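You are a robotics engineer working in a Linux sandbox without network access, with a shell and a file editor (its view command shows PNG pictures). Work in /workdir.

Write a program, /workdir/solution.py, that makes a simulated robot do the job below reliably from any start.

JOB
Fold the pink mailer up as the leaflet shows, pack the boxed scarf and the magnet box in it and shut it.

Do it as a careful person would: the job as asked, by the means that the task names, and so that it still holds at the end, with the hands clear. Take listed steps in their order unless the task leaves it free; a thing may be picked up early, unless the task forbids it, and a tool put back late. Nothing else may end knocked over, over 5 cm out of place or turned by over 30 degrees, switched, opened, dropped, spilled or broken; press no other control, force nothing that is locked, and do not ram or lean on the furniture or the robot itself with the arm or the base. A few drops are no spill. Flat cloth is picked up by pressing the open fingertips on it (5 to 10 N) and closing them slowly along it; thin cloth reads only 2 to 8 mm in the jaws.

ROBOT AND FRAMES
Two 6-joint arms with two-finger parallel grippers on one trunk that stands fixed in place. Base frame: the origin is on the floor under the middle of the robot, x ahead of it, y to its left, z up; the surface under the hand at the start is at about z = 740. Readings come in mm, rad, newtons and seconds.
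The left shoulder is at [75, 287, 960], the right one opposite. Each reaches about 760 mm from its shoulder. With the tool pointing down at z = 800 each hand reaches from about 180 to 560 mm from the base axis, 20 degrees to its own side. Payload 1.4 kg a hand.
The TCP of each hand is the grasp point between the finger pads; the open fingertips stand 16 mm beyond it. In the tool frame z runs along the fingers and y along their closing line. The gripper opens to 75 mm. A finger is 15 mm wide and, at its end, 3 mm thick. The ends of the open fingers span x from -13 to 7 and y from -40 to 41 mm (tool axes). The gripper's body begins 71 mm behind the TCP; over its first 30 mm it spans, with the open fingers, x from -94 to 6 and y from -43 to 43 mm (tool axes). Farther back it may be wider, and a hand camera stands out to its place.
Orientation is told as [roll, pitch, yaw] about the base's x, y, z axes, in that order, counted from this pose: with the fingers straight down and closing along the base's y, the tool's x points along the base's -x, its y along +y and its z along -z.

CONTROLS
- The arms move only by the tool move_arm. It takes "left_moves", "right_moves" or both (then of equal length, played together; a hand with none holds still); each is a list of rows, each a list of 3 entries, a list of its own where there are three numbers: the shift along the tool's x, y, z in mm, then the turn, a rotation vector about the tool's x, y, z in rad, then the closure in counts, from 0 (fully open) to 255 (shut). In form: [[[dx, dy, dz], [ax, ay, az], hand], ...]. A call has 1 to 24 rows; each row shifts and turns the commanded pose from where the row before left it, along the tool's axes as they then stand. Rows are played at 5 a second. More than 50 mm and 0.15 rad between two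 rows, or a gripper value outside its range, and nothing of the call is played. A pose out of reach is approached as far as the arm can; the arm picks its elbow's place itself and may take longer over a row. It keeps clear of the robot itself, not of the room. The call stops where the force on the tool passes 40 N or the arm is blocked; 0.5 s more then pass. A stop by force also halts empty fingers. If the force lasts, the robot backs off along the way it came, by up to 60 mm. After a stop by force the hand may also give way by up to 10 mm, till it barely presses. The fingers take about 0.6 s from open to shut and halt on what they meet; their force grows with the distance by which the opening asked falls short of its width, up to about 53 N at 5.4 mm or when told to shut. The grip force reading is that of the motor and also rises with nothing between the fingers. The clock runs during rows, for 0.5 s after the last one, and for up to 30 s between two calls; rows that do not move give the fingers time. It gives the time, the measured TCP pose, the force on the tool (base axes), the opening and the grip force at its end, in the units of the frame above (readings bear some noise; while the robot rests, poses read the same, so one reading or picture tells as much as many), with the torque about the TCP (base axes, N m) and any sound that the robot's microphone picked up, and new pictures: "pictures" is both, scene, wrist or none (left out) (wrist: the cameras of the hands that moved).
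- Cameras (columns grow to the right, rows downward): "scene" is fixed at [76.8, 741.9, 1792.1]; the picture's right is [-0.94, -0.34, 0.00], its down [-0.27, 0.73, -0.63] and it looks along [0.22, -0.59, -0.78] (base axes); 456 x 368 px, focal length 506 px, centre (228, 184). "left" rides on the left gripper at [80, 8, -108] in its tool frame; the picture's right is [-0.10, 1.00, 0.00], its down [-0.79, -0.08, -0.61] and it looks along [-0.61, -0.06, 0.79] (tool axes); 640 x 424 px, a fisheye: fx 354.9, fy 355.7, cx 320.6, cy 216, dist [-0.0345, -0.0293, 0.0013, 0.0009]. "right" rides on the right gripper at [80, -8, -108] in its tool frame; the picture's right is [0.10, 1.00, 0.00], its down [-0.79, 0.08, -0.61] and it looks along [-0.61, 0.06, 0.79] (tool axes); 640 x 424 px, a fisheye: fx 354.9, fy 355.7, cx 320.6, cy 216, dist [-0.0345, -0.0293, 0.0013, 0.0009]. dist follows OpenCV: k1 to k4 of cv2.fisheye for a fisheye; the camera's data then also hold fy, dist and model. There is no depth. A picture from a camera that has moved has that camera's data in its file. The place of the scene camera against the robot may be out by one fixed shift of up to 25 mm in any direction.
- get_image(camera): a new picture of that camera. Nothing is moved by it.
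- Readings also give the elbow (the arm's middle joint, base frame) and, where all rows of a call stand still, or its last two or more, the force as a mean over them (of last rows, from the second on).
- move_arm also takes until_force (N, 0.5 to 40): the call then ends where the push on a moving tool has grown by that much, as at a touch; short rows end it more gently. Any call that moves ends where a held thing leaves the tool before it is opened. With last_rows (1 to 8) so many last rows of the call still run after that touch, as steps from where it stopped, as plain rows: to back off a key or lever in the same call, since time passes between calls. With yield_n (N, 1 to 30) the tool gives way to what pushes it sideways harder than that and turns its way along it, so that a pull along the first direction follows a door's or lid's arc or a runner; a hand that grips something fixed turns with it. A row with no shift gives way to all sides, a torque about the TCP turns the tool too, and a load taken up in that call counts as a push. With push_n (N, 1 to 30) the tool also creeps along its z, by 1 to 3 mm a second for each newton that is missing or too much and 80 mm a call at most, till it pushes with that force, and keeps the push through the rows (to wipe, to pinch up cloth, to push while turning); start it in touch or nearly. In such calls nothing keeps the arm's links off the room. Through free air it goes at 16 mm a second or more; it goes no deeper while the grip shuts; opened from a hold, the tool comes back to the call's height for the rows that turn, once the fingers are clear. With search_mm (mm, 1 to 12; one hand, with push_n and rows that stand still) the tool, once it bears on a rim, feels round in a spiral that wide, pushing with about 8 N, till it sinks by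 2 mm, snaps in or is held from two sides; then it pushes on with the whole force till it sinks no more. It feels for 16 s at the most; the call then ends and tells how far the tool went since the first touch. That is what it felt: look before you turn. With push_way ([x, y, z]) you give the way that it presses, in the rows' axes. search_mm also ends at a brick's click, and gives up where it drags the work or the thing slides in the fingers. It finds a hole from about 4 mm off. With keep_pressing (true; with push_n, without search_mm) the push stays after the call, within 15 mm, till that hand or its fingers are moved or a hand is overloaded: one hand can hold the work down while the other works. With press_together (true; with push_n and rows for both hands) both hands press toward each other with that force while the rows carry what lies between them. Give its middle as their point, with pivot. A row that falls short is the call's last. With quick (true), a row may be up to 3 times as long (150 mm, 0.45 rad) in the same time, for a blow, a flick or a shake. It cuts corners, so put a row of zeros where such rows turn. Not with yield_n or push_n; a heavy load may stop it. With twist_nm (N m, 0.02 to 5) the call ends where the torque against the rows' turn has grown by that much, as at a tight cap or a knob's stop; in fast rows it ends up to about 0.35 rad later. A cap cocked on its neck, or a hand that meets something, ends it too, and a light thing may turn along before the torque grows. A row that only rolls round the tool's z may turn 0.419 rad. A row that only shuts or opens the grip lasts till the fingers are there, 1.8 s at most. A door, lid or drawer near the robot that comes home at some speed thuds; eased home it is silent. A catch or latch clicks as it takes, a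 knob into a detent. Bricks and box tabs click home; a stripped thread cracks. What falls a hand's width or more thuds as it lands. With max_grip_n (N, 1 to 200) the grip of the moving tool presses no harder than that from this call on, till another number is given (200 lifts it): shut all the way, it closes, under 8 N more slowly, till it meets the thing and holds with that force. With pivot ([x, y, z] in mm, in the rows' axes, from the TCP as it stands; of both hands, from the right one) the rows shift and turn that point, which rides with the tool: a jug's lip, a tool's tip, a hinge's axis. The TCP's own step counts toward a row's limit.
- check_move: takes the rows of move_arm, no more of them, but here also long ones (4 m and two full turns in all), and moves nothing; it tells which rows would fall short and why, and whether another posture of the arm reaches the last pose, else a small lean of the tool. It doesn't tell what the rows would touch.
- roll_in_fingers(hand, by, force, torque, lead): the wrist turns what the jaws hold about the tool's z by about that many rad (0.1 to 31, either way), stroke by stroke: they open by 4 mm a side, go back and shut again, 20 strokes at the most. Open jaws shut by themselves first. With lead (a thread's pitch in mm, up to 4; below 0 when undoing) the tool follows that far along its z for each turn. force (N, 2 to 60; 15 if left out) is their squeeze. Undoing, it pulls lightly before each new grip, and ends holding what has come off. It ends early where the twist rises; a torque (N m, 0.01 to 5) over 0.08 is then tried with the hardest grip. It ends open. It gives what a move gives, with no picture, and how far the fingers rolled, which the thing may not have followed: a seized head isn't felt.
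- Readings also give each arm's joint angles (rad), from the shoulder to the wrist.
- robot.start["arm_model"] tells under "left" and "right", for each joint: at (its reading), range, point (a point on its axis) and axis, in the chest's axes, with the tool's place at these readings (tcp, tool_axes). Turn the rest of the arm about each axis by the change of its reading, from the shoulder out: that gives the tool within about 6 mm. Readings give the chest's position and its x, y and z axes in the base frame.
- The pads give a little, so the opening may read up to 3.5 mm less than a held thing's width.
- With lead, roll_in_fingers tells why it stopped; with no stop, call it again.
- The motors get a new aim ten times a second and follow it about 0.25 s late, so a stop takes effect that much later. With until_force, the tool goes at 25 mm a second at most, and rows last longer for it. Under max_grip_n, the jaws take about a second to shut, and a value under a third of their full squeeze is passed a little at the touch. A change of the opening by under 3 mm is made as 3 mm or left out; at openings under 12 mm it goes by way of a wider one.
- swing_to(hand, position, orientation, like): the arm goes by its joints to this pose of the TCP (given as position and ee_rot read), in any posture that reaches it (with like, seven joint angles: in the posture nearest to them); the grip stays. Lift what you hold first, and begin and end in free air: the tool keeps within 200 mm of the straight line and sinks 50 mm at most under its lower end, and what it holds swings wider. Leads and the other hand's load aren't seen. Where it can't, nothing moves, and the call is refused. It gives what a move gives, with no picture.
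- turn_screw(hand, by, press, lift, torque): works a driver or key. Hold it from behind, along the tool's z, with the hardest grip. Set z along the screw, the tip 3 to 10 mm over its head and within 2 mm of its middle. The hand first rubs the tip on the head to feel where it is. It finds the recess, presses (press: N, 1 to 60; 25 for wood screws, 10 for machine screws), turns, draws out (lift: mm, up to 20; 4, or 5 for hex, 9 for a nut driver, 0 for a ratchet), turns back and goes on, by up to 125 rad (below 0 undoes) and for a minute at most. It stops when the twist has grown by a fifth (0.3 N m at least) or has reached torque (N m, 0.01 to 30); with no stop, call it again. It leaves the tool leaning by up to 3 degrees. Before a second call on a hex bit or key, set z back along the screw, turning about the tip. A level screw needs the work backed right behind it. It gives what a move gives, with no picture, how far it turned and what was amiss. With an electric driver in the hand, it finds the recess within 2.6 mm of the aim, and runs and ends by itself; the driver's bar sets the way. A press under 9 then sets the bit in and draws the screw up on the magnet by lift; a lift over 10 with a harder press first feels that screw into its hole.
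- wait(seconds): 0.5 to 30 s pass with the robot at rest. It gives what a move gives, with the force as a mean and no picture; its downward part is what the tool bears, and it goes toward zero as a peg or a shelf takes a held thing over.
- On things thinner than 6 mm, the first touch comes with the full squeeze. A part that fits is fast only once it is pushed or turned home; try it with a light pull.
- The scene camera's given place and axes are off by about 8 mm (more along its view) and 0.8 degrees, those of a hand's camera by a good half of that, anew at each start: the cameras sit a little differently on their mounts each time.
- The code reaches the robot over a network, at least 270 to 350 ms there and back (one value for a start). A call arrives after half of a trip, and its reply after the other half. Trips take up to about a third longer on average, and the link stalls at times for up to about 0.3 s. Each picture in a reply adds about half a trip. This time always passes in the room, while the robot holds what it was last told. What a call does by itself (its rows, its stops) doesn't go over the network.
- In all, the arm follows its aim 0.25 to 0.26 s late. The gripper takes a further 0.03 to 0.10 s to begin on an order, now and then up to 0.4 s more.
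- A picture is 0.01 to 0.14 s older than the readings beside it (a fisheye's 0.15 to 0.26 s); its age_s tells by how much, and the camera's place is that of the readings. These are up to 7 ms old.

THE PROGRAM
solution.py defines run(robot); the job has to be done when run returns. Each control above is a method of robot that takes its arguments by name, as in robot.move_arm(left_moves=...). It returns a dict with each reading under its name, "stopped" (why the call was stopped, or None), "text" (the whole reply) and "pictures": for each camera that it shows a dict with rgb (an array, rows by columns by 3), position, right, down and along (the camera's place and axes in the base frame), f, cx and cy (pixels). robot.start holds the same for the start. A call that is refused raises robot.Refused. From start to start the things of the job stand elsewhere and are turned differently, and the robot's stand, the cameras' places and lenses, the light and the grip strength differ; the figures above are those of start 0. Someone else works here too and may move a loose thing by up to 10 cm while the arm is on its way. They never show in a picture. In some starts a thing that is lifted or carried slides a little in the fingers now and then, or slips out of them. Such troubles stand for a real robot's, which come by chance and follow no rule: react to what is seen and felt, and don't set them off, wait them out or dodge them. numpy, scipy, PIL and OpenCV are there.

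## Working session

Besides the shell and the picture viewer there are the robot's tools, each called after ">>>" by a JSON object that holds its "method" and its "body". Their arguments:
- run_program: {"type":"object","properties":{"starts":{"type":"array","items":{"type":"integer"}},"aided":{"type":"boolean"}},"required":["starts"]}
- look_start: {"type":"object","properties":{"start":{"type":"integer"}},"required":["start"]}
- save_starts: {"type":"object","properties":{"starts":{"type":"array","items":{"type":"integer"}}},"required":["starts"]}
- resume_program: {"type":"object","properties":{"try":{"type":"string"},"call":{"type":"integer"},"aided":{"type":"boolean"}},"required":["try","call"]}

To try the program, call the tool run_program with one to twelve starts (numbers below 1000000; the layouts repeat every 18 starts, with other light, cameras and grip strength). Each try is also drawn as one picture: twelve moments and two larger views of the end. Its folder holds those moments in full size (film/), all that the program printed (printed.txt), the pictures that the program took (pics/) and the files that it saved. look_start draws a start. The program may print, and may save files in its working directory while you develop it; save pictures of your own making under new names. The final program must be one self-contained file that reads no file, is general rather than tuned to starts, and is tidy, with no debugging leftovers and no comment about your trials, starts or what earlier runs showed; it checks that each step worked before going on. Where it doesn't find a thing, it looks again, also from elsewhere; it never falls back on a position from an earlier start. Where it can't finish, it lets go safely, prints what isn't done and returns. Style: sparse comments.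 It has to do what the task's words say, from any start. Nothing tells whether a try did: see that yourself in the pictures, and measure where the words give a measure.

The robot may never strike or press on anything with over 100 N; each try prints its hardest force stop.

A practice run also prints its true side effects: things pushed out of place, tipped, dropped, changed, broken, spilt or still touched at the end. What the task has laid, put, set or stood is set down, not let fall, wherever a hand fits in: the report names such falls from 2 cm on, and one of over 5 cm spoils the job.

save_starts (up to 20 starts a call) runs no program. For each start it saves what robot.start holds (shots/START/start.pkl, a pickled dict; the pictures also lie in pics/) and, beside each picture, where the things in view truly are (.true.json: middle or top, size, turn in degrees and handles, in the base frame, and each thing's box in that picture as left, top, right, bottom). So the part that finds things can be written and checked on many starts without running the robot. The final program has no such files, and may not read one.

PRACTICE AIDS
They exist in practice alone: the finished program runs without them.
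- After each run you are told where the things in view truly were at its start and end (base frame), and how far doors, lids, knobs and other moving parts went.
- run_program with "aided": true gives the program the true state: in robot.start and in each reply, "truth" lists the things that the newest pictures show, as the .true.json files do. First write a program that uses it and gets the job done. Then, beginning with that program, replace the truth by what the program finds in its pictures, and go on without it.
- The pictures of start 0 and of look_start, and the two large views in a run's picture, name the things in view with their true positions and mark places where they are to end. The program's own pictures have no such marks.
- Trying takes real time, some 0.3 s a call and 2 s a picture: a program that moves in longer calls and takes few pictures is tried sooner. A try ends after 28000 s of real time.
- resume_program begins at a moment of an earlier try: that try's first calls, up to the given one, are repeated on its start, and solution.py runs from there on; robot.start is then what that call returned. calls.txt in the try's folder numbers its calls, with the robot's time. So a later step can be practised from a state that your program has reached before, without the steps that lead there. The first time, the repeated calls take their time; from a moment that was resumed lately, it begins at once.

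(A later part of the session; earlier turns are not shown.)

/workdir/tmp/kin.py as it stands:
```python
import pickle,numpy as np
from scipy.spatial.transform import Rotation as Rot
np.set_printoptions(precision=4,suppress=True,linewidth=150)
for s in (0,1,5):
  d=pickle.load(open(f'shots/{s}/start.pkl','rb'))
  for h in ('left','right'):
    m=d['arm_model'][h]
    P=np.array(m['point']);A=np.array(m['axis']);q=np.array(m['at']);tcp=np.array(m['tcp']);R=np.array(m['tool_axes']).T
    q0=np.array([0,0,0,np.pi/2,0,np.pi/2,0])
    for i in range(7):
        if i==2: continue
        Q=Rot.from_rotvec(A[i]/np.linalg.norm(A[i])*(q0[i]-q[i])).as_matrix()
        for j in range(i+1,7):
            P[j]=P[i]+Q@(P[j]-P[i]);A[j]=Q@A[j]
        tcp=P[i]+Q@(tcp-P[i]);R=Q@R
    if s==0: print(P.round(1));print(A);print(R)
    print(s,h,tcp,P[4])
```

```bash
cd /workdir && ls && wc -l dev/*.py && cat mk.sh && cat dev/job.py
```

```text
dev
mk.sh
pics
runs
shots
solution.py
start0
tmp
    63 dev/base1.py
    33 dev/cam.py
    54 dev/clear.py
   100 dev/dev.py
    47 dev/exp.py
   193 dev/eye.py
     6 dev/film.py
    13 dev/hdr.py
     4 dev/ids.py
   292 dev/job.py
    93 dev/kin.py
    55 dev/model.py
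     8 dev/off.py
    14 dev/rep.py
   227 dev/rig.py
    13 dev/sheet.py
   207 dev/sim.py
    85 dev/track0.py
     9 dev/try.py
    29 dev/var.py
    25 dev/x1.py
    64 dev/x2.py
    80 dev/x3.py
    89 dev/x4.py
    65 dev/x5.py
    70 dev/x6.py
    28 dev/x7.py
  1966 total
cd /workdir/dev; cat kin.py cam.py model.py eye.py rig.py job.py dev.py $1.py > ../solution.py


WORK_X = 408
FINE = False


def span(a, b, step):
    return np.linspace(a, b, 1 + max(1, math.ceil(abs(b - a) / step)))


def along(table, t):
    """The columns of a table of rows, interpolated at t on its first column."""
    table = np.array(table, float)
    return [np.interp(t, table[:, 0], column) for column in table.T[1:]]


def wall_axes(end, wall, ear=0):
    """Up a wall (end: -1 front, 1 back), out along its ear, and the ear's inward normal."""
    (c, s), (C, S) = cs(wall), cs(ear)
    inward, side = vec(-end * s, 0, c), vec(0, 1, 0)
    return vec(end * c, 0, s), C * side + S * inward, C * inward - S * side


def ear_point(end, wall, ear, up, out, off=0):
    u, d, n = wall_axes(end, wall, ear)
    return vec(WALL_X * end, EAR_Y, CARD / 2) + up * u + out * d - off * n


def ear_pinch(end, table, wall, camera_up=False, opening=0):
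    """The tool on an ear; the table's rows are wall angle, ear angle, slant of the fingers, up and out."""
    ear, slant, up, out = along(table, wall)
    u, d, _ = wall_axes(end, wall, ear)
    c, s = cs(slant)
    return tool(ear_point(end, wall, ear, up, out), -(c * d + s * u), (c * u - s * d) * (1 if camera_up else -1),
                TIP + [0, max(0, opening / 2 - 2), 0])


BACK_ARC = [(0, 42, -5, 38, 23), (20, 42, 10, 38, 23), (58, 38, 28, 38, 24), (80, 15, 29, 39, 24),
            (100, -15, 29, 39, 24), (130, -24, 29, 39, 24), (158, -35, 29, 39, 24)]
FRONT_LIFT = [(0, 42, 0, 38, 16), (30, 42, 18, 39, 16), (70, 28, 42, 41, 16), (95, 12, 46, 42, 16)]
FRONT_ARC = [(50, 20, 32, 38, 14), (70, 15, 32, 38, 14), (95, -10, 32, 38, 14), (130, -22, 32, 38, 14),
             (165, -38, 32, 37, 14)]
EAR_LIFT = [(6, 0), (14, 1), (24, 5), (32, 9.5), (38, 15)]
SIDE_LIFT = [(6, 0), (14, 0), (34, -2), (48, 2), (58, 8)]
# ear angle, then the tool's ahead, inward and camera bearing
SWEEP = {-1: [(-25, 25, 34, 247), (20, 25, 27, 245), (60, 20, 26, 243), (100, 10, 26, 240), (150, -11, 28, 249)],
         1: [(-50, -2, 28, 208), (20, -2, 30, 232), (50, 13, 36, 240), (100, 25, 42, 243), (150, 35, 44, 246)]}
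# the inner fingertip's y and z, the tool's inward lean and the opening
ROLL = [(199, 4, 38, 0), (192, 20, 38, 0), (181, 41, 38, 0), (163, 63, 38, 14), (141, 79, 36, 40), (119, 89, 34, 64),
        (96, 94, 32, 64), (76, 91, 32, 64), (62, 83, 32, 64), (53, 71, 30, 64), (50, 57, 24, 62), (53, 44, 16, 54),
        (60, 32, 12, 42), (69, 25, 8, 30), (77, 22, 4, 19)]


class Job(Rig):
    def calibrate(self):
        over = pose((-30, 110, 110), 10, 15, 180)
        shots = {arm: [] for arm in self.arms}
        for opening in (75, 0):
            self.go({arm: [over] for arm in self.arms}, opening=opening, still=4)
            for arm in self.arms:
                shots[arm].append((View(self.robot.get_image(camera=arm.name)['pictures'][arm.name]), arm.opening))
        for arm in self.arms:
            arm.lens = find_lens(arm.s, shots[arm])
            self.look(arm)

    def park(self, *arms):
        self.go({arm: [pose((-50, 220, 130), 10, 20, 150)] for arm in arms})

    def hold(self, arm, x, y, ahead, inward, camera, force=20):
        def at(z):
            return pose((x, y, z), ahead, inward, camera)
        arm.go(shifted(at(105), (-15, 40, 0)), at(80), at(20), opening=0, still=2)
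        self.look(arm)
        arm.settle(at(9), tries=1, near=2)
        for less in (0, 3, 6):
            arm.press(5, rows=4)
            if arm.press(force - less, rows=6, keep_pressing=True):
                return
        raise Trouble('the mailer could not be held down')

    def unhold(self, arm):
        arm.rise(20)
        T = arm.pose()
        arm.go(shifted(T, (-10, 10, 70)), shifted(T, (-25, 90, 95)))
        self.park(arm)

    def pry(self, arm, x, edge, lift, ahead, preload, opening=75):
        """Lift a flap off the table by the friction of one finger pad on its cut edge; lift has rows of up, inward."""
        def at(gap, z):
            return pose((x, edge + gap, z), ahead, 7, 188, vec(7, opening / 2, 14.5))
        arm.go(at(25, 85), at(10, 60), at(7, 13), opening=opening, still=2)
        self.look(arm)
        arm.settle(at(4, 4), tries=1)
        arm.press(3, rows=4)
        arm.press(3, by=(0, -preload, 0), rows=5)
        inward, top = self.mailer[:3, 1] * -arm.s, lift[-1][0]
        path = [shifted(arm.aim, inward * along(lift, up)[0] + UP * up) for up in span(6, top, 3.5)]
        self.play({arm: [(T, arm.grip) for T in path + path[-1:]]})
        self.note(arm, 'pried')
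        arm.sag = np.zeros(6)
        arm.go(at(14, top + 2), still=1)
        arm.level(0)
        self.look(arm)

    def pry_ear(self, arm, end):
        for preload in (20, 26, 32):
            self.pry(arm, end * 80, 134.5, EAR_LIFT, 18 if end > 0 else 5, preload)
            if arm.angle('bear' if end > 0 else 'fear') > 10:
                return
        raise Trouble('an ear would not lift off the table')

    def take_ear(self, arm, at):
        T = at(0, 36)
        arm.go(shifted(T, (0, 62, 40)), opening=36)
        arm.settle(shifted(T, (0, 45, -3)), 1)
        self.look(arm)
        low = UP * (4 - apply(T, TIP + [0, 16, 0])[2])
        arm.settle(shifted(T, low + (0, 36, 0)), 1)
        arm.go(shifted(T, low + (0, 12, 0)), shifted(T, (0, -2, -1)), step=8, still=1)
        arm.go(*[at(0, o) for o in (29, 22, 15, 8)], opening=(29, 22, 15, 8), still=1)
        arm.set_grip(0, rows=4, max_grip_n=25)
        self.note(arm, 'grip')

    def turn(self, arm, at, *stops):
        for a, b in zip(stops, stops[1:]):
            arm.go(*[at(t) for t in span(a, b, 4)[1:]], still=1)
            self.note(arm, f'turn {b}')

    def let_go(self, arm, T):
        self.drift = 15
        arm.set_grip(26, max_grip_n=200)
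        arm.go(shifted(T, -T[:3, 2] * 50 + (0, 10, 0)), still=1)
        self.look(arm)
        arm.go(shifted(T, -T[:3, 2] * 70 + (-15, 35, 20)))

    def push_blank(self, end, x):
        """Both hands push on the side panels' edges at this end till the mailer's middle is at x, square."""
        def at(gap, z):
            return pose((end * (49.7 + gap), 186, z), 0, 33, 90)
        self.go({arm: [shifted(at(12, 70), (0, 25, 0)), at(12, 16)] for arm in self.arms}, opening=0, still=2)
        for arm in self.arms:
            self.look(arm)
            arm.settle(at(12, 5), tries=1, near=2)
        goal = frame(p=[x, self.mailer[1, 3], TABLE])
        way = {arm: goal @ arm.own(at(1.5, 0)) for arm in self.arms}
        self.press({arm: np.zeros(3) for arm in self.arms}, 2, rows=4)
        for gain in (1, 1.2):
            by = {arm: (apply(way[arm], TIP) - apply(arm.in_base(), TIP)) * [gain, 0, 0] for arm in self.arms}
            self.press(by, 2, rows=3 + int(max(abs(b[0]) for b in by.values()) / 8))
        self.press({arm: vec(end * 16, 0, 0) for arm in self.arms}, 1, rows=3)
        self.mailer = goal
        for arm in self.arms:
            arm.rise(15)
        self.go({arm: [shifted(at(15, 70), (0, 25, 0))] for arm in self.arms}, still=1)
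        for arm in self.arms:
            self.look(arm)

    def square(self, nearer_only=False):
        x, yaw = self.mailer[0, 3], math.degrees(math.asin(self.mailer[1, 0]))
        ahead = 186 * abs(cs(yaw)[1])
        if x > WORK_X + 12 or abs(yaw) > 5:
            self.push_blank(1, min(WORK_X, x - ahead))
        if self.mailer[0, 3] < WORK_X - 12 and not nearer_only:
            self.push_blank(-1, WORK_X)

    def worker(self):
        return self.left if self.mailer[1, 3] < 5 else self.right

    def back_wall(self):
        arm = self.worker()
        self.park(arm)
        self.hold(arm.other, -8, 42, 18, 20, 90)
        self.pry_ear(arm, 1)

        def at(wall, opening=0):
            tilt, yaw = along([(60, 0, 0), (80, 2, 0), (105, 2, 0), (125, 0, 4), (155, 0, 12)], wall)
            return frame(rz(yaw) @ rx(tilt), UP * 1.5 * tilt) @ ear_pinch(1, BACK_ARC, wall, False, opening)
        self.take_ear(arm, at)
        self.turn(arm, at, 0, 40, 65)
        arm.set_grip(0, max_grip_n=200)
        self.turn(arm, at, 65, 92)
        self.unhold(arm.other)
        self.mailer = frame(p=[WORK_X, self.mailer[1, 3], TABLE])
        arm.go(at(100), step=10)
        self.turn(arm, at, 100, 140, 162)
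        self.robot.wait(seconds=10)
        self.turn(arm, at, 162, 97)
        self.let_go(arm, at(97))

    def front_wall(self):
        arm = self.worker()
        self.park(arm)
        self.hold(arm.other, 14, 52, 5, 25, 76)
        self.pry_ear(arm, -1)

        def at(wall, opening=0):
            return ear_pinch(-1, FRONT_LIFT, wall, True, opening)
        self.take_ear(arm, at)
        self.turn(arm, at, 0, 60, 96, 65)
        self.let_go(arm, at(65))

    def front_over(self):
        arm = self.worker()

        def at(wall):
            return ear_pinch(-1, FRONT_ARC, wall)
        start = max(self.angles['front'], 50)
        T = at(start)
        arm.go(pose((-90, 170, 110), 10, 35, 150), shifted(T, -T[:3, 2] * 70), opening=34)
        arm.settle(shifted(T, -T[:3, 2] * 45), 1)
        self.look(arm)
        arm.go(T, step=10, still=1)
        arm.set_grip(0, rows=4, max_grip_n=200)
        self.turn(arm, at, start, 120, 157)
        self.robot.wait(seconds=10)
        self.turn(arm, at, 157, 97)
        self.let_go(arm, at(97))

    def hold_floor(self, arm):
        self.hold(arm, 4, 50, 8, 21, 90)

    def sweep_ear(self, arm, end):
        wall, ear = ('back', 'bear') if end > 0 else ('front', 'fear')

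        def at(angle):
            lean = along([(0, self.angles[wall]), (40, 86), (100, 86), (160, 78)], angle)[0]
            return pose(ear_point(end, lean, angle, 19, 32, 4.5), *along(SWEEP[end], angle))
        for _ in range(3):
            if self.angles[wall] < 76:
                self.nudge(arm, end)
            first = min(arm.angle(ear), 0) - 30
            wide = shifted(at(first), (end * 8, 42, 8))
            arm.go(pose((end * 25, 190, 110), 5, 28, 240), shifted(wide, (0, 20, 55)), wide, opening=0, still=2)
            self.look(arm)
            arm.settle(shifted(at(first), (end * 6, 26, 0)), tries=1, near=3)
            stops = (first, 20, 60, 110, 158) if FINE else (first, 158)
            for a, b in zip(stops, stops[1:]):
                arm.go(*[at(t) for t in span(a, b, 10)], step=12, still=2 if b < 150 else 10)
                self.note(arm, f'swept {b}')
            arm.go(*[at(a) for a in span(158, 60, 14)[1:]])
            arm.go(shifted(at(60), (0, 45, 30)), shifted(at(60), (-10 * end, 65, 75)), still=1)
            self.look(arm)
            if arm.angle(ear) > 66:
                return
        raise Trouble('an ear would not stay folded in')

    def nudge(self, arm, end):
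        """Push a wall upright from outside, the back one by the lid's wing."""
        def at(angle):
            if end < 0:
                return pose(ear_point(-1, angle, 0, 42, -12, 4.5), 22, 25, 245)
            F = fold({**self.angles, 'back': angle, 'wingL': arm.angle('wing')})
            return pose(apply(F['wingL'], [176, 113, -3]), -3, 42, 95)
        first = self.angles['back'] - 10 if end > 0 else self.angles['front'] - 22
        arm.go(pose((0, 200, 140), 5, 30, 170), shifted(at(first), (0, 55, 35)), at(first), opening=0, still=1)
        arm.go(*[at(a) for a in span(first, 97, 6)], step=10, still=1)
        self.note(arm, 'nudged')
        arm.go(*[at(a) for a in span(97, 68, 6)], shifted(at(68), (0, 55, 35)), step=15)
        arm.go(pose((0, 190, 120), 5, 30, 170), still=1)
        self.look(arm)

    def roll_side(self, arm):
        for preload in (24, 29, 34):
            self.pry(arm, -6, 214.7, SIDE_LIFT, 22, preload, opening=56)
            if 2 * arm.angle('outer') + arm.angle('top') + arm.angle('inner') > 6:
                break
        else:
            raise Trouble('a side would not lift off the table')

        def at(y, z, inward=38, opening=0):
            return pose((-13, y, z), 27, inward, 180, TIP - [0, opening / 2, 0])
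        arm.go(at(238, 60, 25), at(232, 14), opening=0, still=2)
        self.look(arm)
        arm.settle(at(222, 3), 1)
        for part_ in (ROLL[:6], ROLL[6:8], ROLL[8:10], ROLL[10:12], ROLL[12:14], ROLL[14:]):
            arm.go(*[at(*row) for row in part_], opening=[row[3] for row in part_], step=10, still=1)
            self.note(arm, 'roll ' + self.heard)
        self.unhold(arm.other)
        arm.go(at(78, 22, -1, 16), opening=16, still=1)
        self.note(arm, 'lean ' + self.heard)
        for grip in (8, 20):
            arm.go(at(82, 22, -1, 8), opening=0, still=4, max_grip_n=grip)
            self.note(arm, 'pinch ' + self.heard)
            if 'click' in self.heard:
                break
        arm.go(at(70, 25, 0, 30), opening=30, still=2, max_grip_n=200)
        self.look(arm)
        if arm.angle('top') < 80:
            raise Trouble('a side did not latch')
        arm.go(at(70, 80, 0, 30), at(90, 110, 10, 30), still=1)
        self.look(arm)
        self.heard = ''
```

```bash
cd /workdir && cat dev/rig.py && cat dev/dev.py && cat dev/x7.py
```

```text
TIP = vec(3, 0, 14.5)
UP = vec(0, 0, 1)
TRUNK = vec(-60, -430, 835), vec(175, 430, 890)
MIRROR = np.diag([1.0, -1.0, 1.0, 1.0])


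class Trouble(Exception):
    pass


def cs(deg):
    return math.cos(math.radians(deg)), math.sin(math.radians(deg))


def tool(point, z, x, at=TIP):
    z = unit(z)
    x = unit(x - z * (z @ x))
    R = np.c_[x, np.cross(z, x), z]
    return frame(R, np.asarray(point, float) - R @ at)


def pose(point, ahead, inward, camera, at=TIP):
    """The tool with its point `at` here, the fingers tipped ahead and inward, the camera on this bearing."""
    z = vec(math.tan(math.radians(ahead)), -math.tan(math.radians(inward)), -1)
    return tool(point, z, vec(*cs(camera), 0), at)


def shifted(T, by):
    return frame(T[:3, :3], T[:3, 3] + by)


def between(A, B, step, turn=0.12):
    w, d = rv(A[:3, :3].T @ B[:3, :3]), B[:3, 3] - A[:3, 3]
    n = max(1, math.ceil(np.linalg.norm(d) / step), math.ceil(np.linalg.norm(w) / turn))
    return [frame(A[:3, :3] @ rm(w * k / n), A[:3, 3] + d * k / n) for k in range(1, n + 1)]


def closure(opening):
    return int(round(255 * (1 - min(max(opening, 0), 75) / 75)))


class Arm:
    """Poses are in the mailer's frame, mirrored for the right arm so that +y is the arm's own side."""

    def __init__(self, rig, name):
        self.rig, self.name, self.s = rig, name, SIDE[name]
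        self.offset = np.zeros(6)
        self.sag = np.zeros(6)
        self.lens = None
        self.seen = False
        self.aim = self.read()
        self.grip = closure(self.opening)

    @property
    def opening(self):
        return self.rig.last[self.name + '_opening']

    @property
    def other(self):
        return self.rig.right if self.s > 0 else self.rig.left

    def angle(self, name):
        return self.rig.angles[name if name in PANELS else part(name, self.s)]

    def own(self, T):
        return T if self.s > 0 else MIRROR @ T @ MIRROR

    def read(self):
        last = self.rig.last
        return frame(Rot.from_euler('xyz', last[self.name + '_ee_rot']).as_matrix() @ R0, last[self.name + '_position'])

    def q(self):
        return joints(self.name, self.read())[0]

    def in_base(self):
        return links(self.name, self.q() + self.offset)[-1]

    def pose(self):
        return self.own(inv(self.rig.mailer) @ self.in_base())

    def tip(self, at=TIP):
        return apply(self.pose(), at)

    def solve(self, T):
        return joints(self.name, self.rig.mailer @ self.own(T))[0] - self.offset

    def slack(self, T):
        U = self.rig.mailer @ self.own(T)
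        V = links(self.name, self.solve(T))[-1]
        camera = apply(V, [80, 8 * self.s, -117])
        gap = np.linalg.norm(camera - np.clip(camera, *TRUNK)) - 40
        return min(joints(self.name, U)[1], joints(self.name, V)[1], gap / 150)

    def within_reach(self, T):
        """T itself, or T leaned a little about the fingertip where the arm would pass a limit or meet the trunk."""
        tip = apply(T, TIP)

        def lean(w):
            return frame(rm(w), tip - rm(w) @ tip) @ T
        for _ in range(14):
            slack = self.slack(T)
            if slack > 0.015:
                return T
            T = lean(0.018 * unit([self.slack(lean(w)) - slack + 1e-9 for w in np.eye(3) * .004]))
        raise Trouble(f'the {self.name} arm does not reach {tip.round()}')

    def route(self, poses, step):
        out, A = [], self.aim
        for T in map(self.within_reach, poses):
            q = np.clip(self.solve(T) + self.sag, LIMITS[:, 0] + .01, LIMITS[:, 1] - .01)
            B = links(self.name, q)[-1]
            leg = between(A, B, step)
            if min(joints(self.name, U)[1] for U in leg) < 0:
                q0, leg = joints(self.name, A)[0], [A]
                for t in np.linspace(0, 1, 2 + int(abs(q - q0).max() / .08))[1:]:
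                    leg += between(leg[-1], links(self.name, q0 + t * (q - q0))[-1], step)
                leg = leg[1:]
            out.append(leg)
            A = B
        return out

    def go(self, *poses, **how):
        return self.rig.go({self: poses}, **how)

    def settle(self, T, tries=2, near=1.2, **how):
        """Come to rest at T, making up for sag and friction."""
        T = self.within_reach(T)
        self.go(T, still=2, **how)
        for _ in range(tries):
            if np.linalg.norm(self.tip() - apply(T, TIP)) < near:
                break
            self.sag = np.clip(self.sag + 0.9 * (self.solve(T) - self.q()), -.06, .06)
            self.go(T, still=2)

    def set_grip(self, opening, rows=2, **how):
        self.grip = closure(opening)
        return self.rig.play({self: [(self.aim, self.grip)] * rows}, **how)

    def press(self, force, by=(0, 0, 0), rows=6, **how):
        """Push on what lies below with this force while sliding by so much."""
        return self.rig.press({self: self.rig.mailer[:3, :3] @ (vec(1, self.s, 1) * by)}, force, rows, **how)

    def level(self, by):
        """Pressing lets the robot's own aim creep down; take its height from the readings again."""
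        self.aim = shifted(self.aim, UP * (self.read()[2, 3] + by - self.aim[2, 3]))

    def rise(self, by):
        self.sag = np.zeros(6)
        path = between(self.aim, shifted(self.aim, UP * by), 12)
        self.rig.play({self: [(T, self.grip) for T in path + path[-1:]]})
        self.level(1)


class Rig:
    def __init__(self, robot):
        self.robot, self.last = robot, robot.start
        self.mailer = np.eye(4)
        self.angles = dict.fromkeys(CREASES, 0.0)
        self.left, self.right = Arm(self, 'left'), Arm(self, 'right')
        self.arms = (self.left, self.right)
        self.heard = ''
        self.drift = 2

    def go(self, targets, step=30, opening=None, still=0, **how):
        """Take each arm through its poses; opening is one number or one for each pose."""
        legs = {arm: arm.route(poses, step) for arm, poses in targets.items()}
        paths = {}
        for arm, route in legs.items():
            grips = [arm.grip] * len(route) if opening is None else \
                [closure(o) for o in np.broadcast_to(opening, len(route))]
            paths[arm], before = [], arm.grip
            for leg, grip in zip(route, grips):
                paths[arm] += [(T, round(before + (grip - before) * (k + 1) / len(leg))) for k, T in enumerate(leg)]
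                before = grip
        n = max(map(len, paths.values())) + still
        return self.play({arm: p + p[-1:] * (n - len(p)) for arm, p in paths.items()}, **how)

    def press(self, shifts, force, rows, **how):
        self.drift = 12
        way = sum(arm.in_base()[:3, :3].T @ -UP for arm in shifts) / len(shifts)
        paths = {arm: [(shifted(arm.aim, by * (k + 1) / rows), arm.grip) for k in range(rows)] for arm, by in shifts.items()}
        return self.play(paths, push_n=force, push_way=unit(way).tolist(), **how)

    def play(self, paths, **how):
        """Send the rows; False if the robot cut them short."""
        n, first = len(next(iter(paths.values()))), 0
        while first < n:
            rows = {}
            for arm, path in paths.items():
                rows[arm.name + '_moves'] = moves = []
                for T, grip in path[first:first + 24]:
                    T = between(arm.aim, T, 48, .145)[0]
                    d = inv(arm.aim) @ T
                    moves.append([d[:3, 3].tolist(), rv(d[:3, :3]).tolist(), int(grip)])
                    arm.aim, arm.grip = T, grip
            self.last = self.robot.move_arm(**rows, pictures='none', **how)
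            text = self.last['text']
            self.heard += ' '.join(line for line in text.split('\n') if 'sound' in line)
            short = bool(self.last['stopped']) or 'out of reach' in text or 'would meet' in text
            for arm in paths:
                if short:
                    arm.aim = arm.read()
                elif 'push_n' in how:
                    arm.level(-how['push_n'] / 3)
            slipped = re.search(r'stopped in row (\d+).*left the tool', text)
            if short and not slipped:
                return False
            first += int(slipped[1]) if slipped else 24
        return True

    def fuse(self, arm, hand):
        """Share what a picture told of the hand's place between the mailer's place and the arm's offsets."""
        M, q = self.mailer, arm.q()
        loose = np.radians(vec(.3, .5, .5, .9, .9, .9) if arm.seen else vec(2, 2, 2, 3, 3, 3))

        def place(x):
            return M @ frame(rz(x[2]), [x[0], x[1], 0])

        def misfit(x):
            offset = joints(arm.name, place(x) @ hand)[0] - q
            return np.r_[(offset - arm.offset) / loose, offset / .08, x / (self.drift * vec(1, 1, .35))]

        self.mailer = place(least_squares(misfit, np.zeros(3), diff_step=None).x)
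        arm.offset = joints(arm.name, self.mailer @ hand)[0] - q
        arm.seen, self.drift = True, 3


# ---- development only: truth, logs, resume, replica
import pickle, sys, glob, traceback, os
np.set_printoptions(precision=1, suppress=True, linewidth=170)
TN = {'front wall': 'front', 'back wall': 'back', 'lid': 'lid', 'tuck flap': 'tuck'}
for _a, _b in (('left', 'L'), ('right', 'R')):
    TN.update({_a + ' ' + k: v + _b for k, v in (('front ear', 'fear'), ('back ear', 'bear'), ('outer wall', 'outer'), ('wall top', 'top'), ('inner wall', 'inner'), ('lid wing', 'wing'))})
IDS = {(385, 270): 0, (508, 365): 1, (441, 331): 2, (455, 356): 3, (388, 288): 4, (502, 302): 5, (438, 378): 6, (431, 229): 7, (367, 272): 8, (460, 415): 9, (496, 217): 10, (449, 257): 11, (518, 343): 12, (505, 341): 13, (527, 293): 14, (498, 335): 15, (524, 275): 16, (457, 341): 17}
def start_id(robot):
    for t in robot.start.get('truth', []):
        if t['name'] == 'boxed scarf': return IDS.get((int(t['centre'][0]), int(t['centre'][1])))
def brief(a): return ' '.join(f'{k}{v:.0f}' for k, v in a.items() if abs(v) > 1.5)
def overlay(view, camera, angles, k=2):
    im = cv2.resize(view.rgb[..., ::-1], None, fx=k, fy=k, interpolation=cv2.INTER_CUBIC); S = Sight(view)
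    i, local, _, _, pink = S.outline(camera, angles); at = S.place(camera, angles, i, local)[2]
    for p, c in zip((at + .5) * k - .5, pink): cv2.circle(im, (int(p[0] * 16), int(p[1] * 16)), 20, (255, 0, 0) if c else (0, 120, 255), -1, cv2.LINE_AA, 4)
    return im
class Tap:
    def __init__(s, robot): s.r = robot; s.start = robot.start; s.n = 0; s.Refused = robot.Refused; s.truth = {}; s.things = {}; s.eat(robot.start)
    def eat(s, r):
        if 'sim' in r: s.truth = dict(r['sim']['ang']); s.sim = r['sim']
        for t in r.get('truth', []):
            if 'now' in t: s.truth[TN[t['name'][12:]]] = t['now']
            else: s.things[t['name']] = t
    def __getattr__(s, name):
        f = getattr(s.r, name)
        if not callable(f): return f
        def call(**kw):
            r = f(**kw); s.n += 1; s.eat(r)
            for l in r['text'].split('\n'):
                if l and not l.startswith(('clock', 'left_', 'right_', 'chest', 'left joints', 'right joints', 'stops so far')) and name != 'get_image': print('   !', s.n, l[:200])
            return r
        return call
class Dev(Job):
    AIDED = True
    def __init__(s, robot):
        s.replica = 'sim' in robot.start
        super().__init__(Tap(robot)); s.shots = []; s.states = []; s.id = start_id(robot); s.done = None; s.rng = np.random.default_rng(1)
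        if not s.replica and robot.start['clock'] > 0:
            for f in sorted(glob.glob('/workdir/runs/*/states.pkl'))[::-1]:
                hit = [z for z in pickle.load(open(f, 'rb')) if abs(z['clock'] - robot.start['clock']) < .11 and np.allclose(z['pos'], robot.start['left_position'] + robot.start['right_position'], atol=.6)]
                if hit: s.restore(hit[-1]); print('resumed', f, s.done); break
            else: raise SystemExit('no state')
    def state(s, name):
        return dict(done=name, n=s.robot.n, id=s.id, truth=dict(s.robot.truth), things=s.robot.things, clock=s.last['clock'], pos=s.last['left_position'] + s.last['right_position'],
                    rig=pickle.dumps({k: v for k, v in s.__dict__.items() if k in s.KEEP}), arms=pickle.dumps([{k: v for k, v in a.__dict__.items() if k != 'rig'} for a in s.arms]))
    KEEP = ('bias', 'drift', 'mailer', 'angles', 'heard', 'home', 'items')
    def restore(s, z):
        s.__dict__.update(pickle.loads(z['rig'])); s.done, s.robot.n, s.id = z['done'], z['n'], z['id']; s.robot.truth = {**z['truth'], **s.robot.truth}; s.robot.things = {**z['things'], **s.robot.things}
        for a, d in zip(s.arms, pickle.loads(z['arms'])): a.__dict__.update(d)
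    def mark(s, name):
        s.last = s.robot.wait(seconds=.5); z = s.state(name); print(f'=== {name} call {s.robot.n} t {s.last["clock"]:.0f}', brief(s.robot.truth))
        if s.replica:
            z['sim'] = s.robot.r.dump(); print('   hits', ' '.join(f'{k}={v[0]:.0f}@{v[1]}' for k, v in s.robot.r.hits.items())); s.robot.r.hits.clear(); z['frame'] = len(s.robot.r.film or []); print('   frame', z['frame'])
        s.states.append(z)
    def save(s):
        if not s.replica: pickle.dump(s.states, open('states.pkl', 'wb')); pickle.dump(s.shots, open('shots.pkl', 'wb'))
    def true_mailer(s):
        if s.replica: M = s.robot.sim['M']; return frame(rz(math.degrees(math.atan2(M[1, 0], M[0, 0]))), [*M[:2, 3], 740])
        t = s.robot.things['pink mailer']; return frame(rz(t['yaw'] + 90), [*t['centre'][:2], 740])
    def where(s):
        if s.replica: M = s.robot.sim['M']; return f'M {M[:2,3].round()} {math.degrees(math.atan2(M[1,0],M[0,0])):.0f} tilt {math.degrees(math.acos(min(1,M[2,2]))):.0f}'
        t = s.robot.things.get('pink mailer'); return f"M {t['centre'][:2]} {t['yaw']+90:.0f} tilt {t['tilt']}" if t else ''
    def note(s, arm, text='', pic=True):
        if pic and not s.replica:
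            r = s.robot.get_image(camera=arm.name); s.shots.append(dict(n=s.robot.n, arm=arm.name, pic=r['pictures'][arm.name], camera=inv(s.mailer) @ arm.in_base() @ arm.lens, lens=arm.lens, truth=dict(s.robot.truth), note=text, things=dict(s.robot.things)))
        print(f' {s.robot.n}' + (f' f{len(s.robot.r.film)}' if s.replica else ''), f'{arm.name[0]} {text} tip', arm.tip(), 'o', arm.opening, 'F', s.last[arm.name + '_contact_force'], brief(s.robot.truth), s.where())
    def survey(s):
        if not s.AIDED: return super().survey()
        s.mailer = s.true_mailer(); s.home = s.mailer.copy()
        if s.replica:
            s.go({a: [pose((-30, 110, 110), 10, 15, 180)] for a in s.arms}, still=1)
            for a in s.arms: s.look(a)
        else: s.calibrate()
    def look(s, arm, *a, **kw):
        before = arm.tip()
        if s.replica:
            s.last = s.robot.wait(seconds=.5); sim = s.robot.sim; s.angles.update(sim['ang'])
            U = inv(s.true_mailer()) @ sim['hand'][arm.name] @ frame(rm(s.rng.normal(size=3) * .003), s.rng.normal(size=3) * .5); s.fuse(arm, U); r = None
        else:
            pic = s.robot.get_image(camera=arm.name)['pictures'][arm.name]
            if s.AIDED: s.mailer = s.true_mailer() @ getattr(s, 'bias', np.eye(4))
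            z = dict(n=s.robot.n, arm=arm.name, pic=pic, camera=inv(s.mailer) @ arm.in_base() @ arm.lens, lens=arm.lens, truth=dict(s.robot.truth), prior=dict(s.angles), args=(a, kw), things=dict(s.robot.things))
            s.shots.append(z)
            if s.AIDED:
                s.angles.update(s.robot.truth); A = vec(*s.angles.values()); loose = 5 if arm.seen else 15
                r = Sight(View(pic)).fit(z['camera'], A, loose, np.full(16, .5), (30, 20, 12, 8, 5, 3, 3) if arm.seen else (50, 40, 30, 20, 12, 8, 5, 3, 3))
                if r['hits'].sum() > 25: s.fuse(arm, r['camera'] @ inv(arm.lens)); s.bias = inv(s.true_mailer()) @ s.mailer
            else: r = s.see(arm, View(pic), *a, **kw)
            z['fit'] = r
        print(f' {s.robot.n} {arm.name[0]} look', f"{r['hits'].sum():.0f}/{r['shown'].sum():.0f}" if r else '', 'tip', arm.tip(), 'moved', arm.tip() - before, brief(s.robot.truth), s.where())
        return r
def harness(robot, body, cls=Dev):
    keep = sys.stdout; sys.stdout = open('out.txt', 'w', buffering=1); job = None
    try: job = cls(robot); body(job)
    except BaseException: traceback.print_exc(file=sys.stdout, limit=-4); print(traceback.format_exc()[-300:], file=keep)
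    finally:
        if job: job.save()
        sys.stdout.close(); sys.stdout = keep

def s_survey(j): j.survey(); j.square(True)
def s_back(j): j.back_wall()
def s_square(j): j.park(*j.arms); j.square()
def s_front(j): j.front_wall()
def s_fover(j):
    j.front_over()
    if j.replica: preset(j, 83, front=88); preset(j, 84, back=80); j.look(j.worker())
def s_ears1(j):
    w = j.worker(); j.park(w); j.unhold(w.other); j.hold_floor(w.other); j.sweep_ear(w, -1); j.sweep_ear(w, 1); j.park(w)
def s_ears2(j):
    w = j.worker().other; j.unhold(w); j.hold_floor(w.other); j.sweep_ear(w, -1); j.sweep_ear(w, 1); j.park(w)
def s_nudge(j):
    w = j.worker().other; [j.nudge(w, e) for e, n in ((-1, 'front'), (1, 'back')) if j.angles[n] < 83]; j.park(w)
def s_side1(j):
    w = j.worker().other; j.roll_side(w); j.park(w)
def s_side2(j):
    w = j.worker(); j.hold_floor(w.other); j.roll_side(w); j.park(w)
STEPS = [s_survey, s_back, s_square, s_front, s_fover, s_ears1, s_ears2, s_nudge, s_side1, s_side2]
def body(j, until=None):
    global FINE, SIDE_LIFT
    FINE = j.id in (0, 9)
    if j.id in (7, 13, 9): SIDE_LIFT = [(6, 0), (14, 0), (34, -7), (48, -5), (58, 2)]
    names = [f.__name__ for f in STEPS]
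    for f in STEPS[names.index(j.done) + 1 if j.done else 0:]:
        f(j); j.mark(f.__name__)
        if f.__name__ == until: break
def run(robot): harness(robot, body)
```

```bash
cd /workdir && cat dev/model.py && cat dev/kin.py && cat dev/cam.py
```

```text
# The mailer's die line in its own frame: origin under the middle of the floor panel, x toward the lid.
CARD = 2.7
TABLE = 740.0
WALL_X, WALL_Y, WALL_H, TOP_W, INNER_H = 54.0, 88.0, 61.3, 7.0, 58.4
EAR_Y, WING_Y, LID_L, TUCK_L = 85.3, 77.5, 104.4, 54.3


def die_line():
    """name: (parent, point on the crease, crease axis, outline); a third number 1 starts a cut edge."""
    notch = [(-114.3 + 10.5 * math.sin(a), -10.5 * math.cos(a), 1) for a in np.linspace(0, math.pi, 7)]
    corner = [(259, 71.6, 1), (266.5, 67.3, 1), (272, 61, 1), (274, 55, 1)]
    panels = {
        'floor': (None, (0, 0), (1, 0), [(-54, -88, 0), (54, -88, 0), (54, 88, 0), (-54, 88, 0)]),
        'front': ('floor', (-54, 0), (0, 1),
                  [(-54, -85.3, 0), (-54, 85.3, 0), (-114.3, 85.3, 1)] + notch[::-1] + [(-114.3, -85.3, 0)]),
        'back': ('floor', (54, 0), (0, -1), [(54, -85.3, 0), (115.3, -85.3, 0), (115.3, 85.3, 0), (54, 85.3, 0)]),
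        'lid': ('back', (115.3, 0), (0, -1), [(115.3, -77.5, 0), (219.7, -77.5, 0), (219.7, 77.5, 0), (115.3, 77.5, 0)]),
        'tuck': ('lid', (219.7, 0), (0, -1),
                 [(219.7, -72.3, 1)] + [(x, -y, c) for x, y, c in corner] + corner[::-1] + [(219.7, 72.3, 0)])}
    half = {
        'fear': ('front', 85.3, [(-57, 85.3, 1), (-57, 130.5, 1), (-61, 134.5, 1), (-96.5, 134.5, 1), (-110.8, 110, 1),
                                 (-112.5, 85.3, 0)]),
        'bear': ('back', 85.3, [(57, 85.3, 1), (57, 130.5, 1), (61, 134.5, 1), (97.2, 134.5, 1), (111.3, 110, 1),
                                (112.8, 85.3, 0)]),
        'outer': ('floor', 88, [(-55.3, 88, 1), (-55.3, 149.3, 0), (55.3, 149.3, 1), (55.3, 88, 0)]),
        'top': ('outer', 149.3, [(-51.4, 149.3, 1), (-51.1, 156.3, 0), (51.1, 156.3, 1), (51.4, 149.3, 0)]),
        'inner': ('top', 156.3, [(-51.1, 156.3, 1), (-48.3, 214.7, 1), (-39, 214.7, 0), (-17, 214.7, 1), (17, 214.7, 0),
                                 (39, 214.7, 1), (48.3, 214.7, 1), (51.1, 156.3, 0)]),
        'wing': ('lid', 77.5, [(117.3, 77.5, 0), (119.7, 88.3, 1), (125.2, 98.6, 1), (136, 110.5, 1), (149.4, 121, 1),
                               (161.8, 128.7, 1), (194.5, 128.7, 1), (212.6, 77.5, 0)])}
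    for s in (1, -1):
        for name, (parent, y, outline) in half.items():
            panels[part(name, s)] = (part(parent, s) if parent in half else parent, (0, s * y), (s, 0),
                                     [(a, s * b, c) for a, b, c in outline])
    return panels


def part(name, s):
    return name + ('L' if s > 0 else 'R')


PANELS = die_line()
CREASES = [n for n in PANELS if n != 'floor']


def fold(angles):
    """Each panel's move from the flat blank to these crease angles (degrees)."""
    out = {'floor': np.eye(4)}
    for name in CREASES:
        parent, at, axis, _ = PANELS[name]
        R, p = rm(vec(*axis, 0) * math.radians(angles.get(name, 0))), vec(*at, CARD / 2)
        out[name] = out[parent] @ frame(R, p - R @ p)
    return out
import math
import re
import numpy as np
import cv2
from scipy.optimize import least_squares
from scipy.spatial.transform import Rotation as Rot

R0 = np.diag([-1.0, 1.0, -1.0])
SIDE = {'left': 1, 'right': -1}
LIMITS = np.array([[-2.583, 3.019], [-1.536, 2.059], [0.035, 3.054],
                   [-1.536, 1.536], [0.035, 3.107], [-2.059, 2.059]])
FORE, FORE_UP = math.hypot(245, 60), math.atan2(60, 245)


def vec(*a):
    return np.array(a, float)


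def unit(v):
    return np.asarray(v, float) / np.linalg.norm(v)


def rm(v):
    return cv2.Rodrigues(np.asarray(v, float))[0]


def rv(R):
    return Rot.from_matrix(R).as_rotvec()


def rx(deg):
    return rm([math.radians(deg), 0, 0])


def ry(deg):
    return rm([0, math.radians(deg), 0])


def rz(deg):
    return rm([0, 0, math.radians(deg)])


def frame(R=np.eye(3), p=(0, 0, 0)):
    T = np.eye(4)
    T[:3, :3], T[:3, 3] = R, p
    return T


def inv(T):
    return frame(T[:3, :3].T, -T[:3, :3].T @ T[:3, 3])


def apply(T, pts):
    return np.asarray(pts, float) @ T[:3, :3].T + T[:3, 3]


def links(hand, q):
    """Shoulder, elbow, wrist and wrist-centre points and the tool's pose at these joint angles."""
    s = SIDE[hand]
    R = rm([0, 0, -s * q[0]])
    shoulder = vec(60, 300 * s, 960) + R @ [20, 0, 0]
    R = R @ rm([0, q[1], 0])
    elbow = shoulder + R @ [0, 0, 264]
    R = R @ rm([0, q[2] - math.pi / 2, 0])
    wrist = elbow + R @ [245, 0, 60]
    R = R @ rm([0, q[3], 0])
    centre = wrist + R @ [74, 0, 0]
    R = R @ rm([0, 0, s * (q[4] - math.pi / 2)]) @ rm([-s * q[5], 0, 0]) @ ry(90)
    return shoulder, elbow, wrist, centre, frame(R, centre + R @ [44, 0, 166.3])


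def joints(hand, T):
    """Joint angles for a tool pose and their least distance from a limit (below 0: out of reach)."""
    s = SIDE[hand]
    R = T[:3, :3]
    w = T[:3, 3] - R @ [44, 0, 166.3] - [60, 300 * s, 960]
    az = math.atan2(w[1], w[0])
    L = rm([0, 0, -az]) @ R
    z = L[:, 2]
    pitch = math.atan2(-z[2], z[0])
    yaw = math.asin(np.clip(z[1], -1, 1))
    x = (rm([0, pitch, 0]) @ rm([0, 0, yaw])).T @ L[:, 0]
    roll = math.atan2(x[1], -x[2])
    r = math.hypot(w[0], w[1]) - 20 - 74 * math.cos(pitch)
    h = w[2] + 74 * math.sin(pitch)
    d = math.hypot(r, h)
    c = (d * d - 264 ** 2 - FORE ** 2) / (2 * 264 * FORE)
    bend = math.acos(np.clip(c, -1, 1))
    q1 = math.atan2(r, h) - math.atan2(FORE * math.sin(bend), 264 + FORE * math.cos(bend))
    q2 = bend + FORE_UP
    q = vec(-s * az, q1, q2, pitch - q1 - q2 + math.pi / 2, math.pi / 2 + s * yaw, -s * roll)
    slack = min((q - LIMITS[:, 0]).min(), (LIMITS[:, 1] - q).min(), (508 - d) / 100)
    return q, slack


class View:
    """A picture with its lens and its place as the robot reads it."""

    def __init__(self, pic):
        self.rgb = np.asarray(pic['rgb'])
        self.f = vec(pic['f'], pic.get('fy', pic['f']))
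        self.c = vec(pic['cx'], pic['cy'])
        self.dist = pic.get('dist') if pic.get('model') == 'fisheye' else None
        u, _, vt = np.linalg.svd(np.c_[pic['right'], pic['down'], pic['along']])
        self.pose = frame(u @ vt, pic['position'])

    def bend(self, t):
        k, u = self.dist, t * t
        return t * (1 + u * (k[0] + u * (k[1] + u * (k[2] + u * k[3]))))

    def project(self, p):
        if self.dist is None:
            return p[..., :2] / np.maximum(p[..., 2:], 1) * self.f + self.c
        r = np.hypot(p[..., 0], p[..., 1]) + 1e-9
        t = np.minimum(np.arctan2(r, p[..., 2]), 1.45)
        return p[..., :2] * (self.bend(t) / r)[..., None] * self.f + self.c

    def rays(self, px):
        m = (np.asarray(px, float) - self.c) / self.f
        if self.dist is None:
            d = np.concatenate([m, np.ones_like(m[..., :1])], -1)
            return d / np.linalg.norm(d, axis=-1, keepdims=True)
        r = np.hypot(m[..., 0], m[..., 1]) + 1e-9
        grid = np.linspace(0, 1.45, 600)
        t = np.interp(r, self.bend(grid), grid)
        return np.concatenate([m * (np.sin(t) / r)[..., None], np.cos(t)[..., None]], -1)
```

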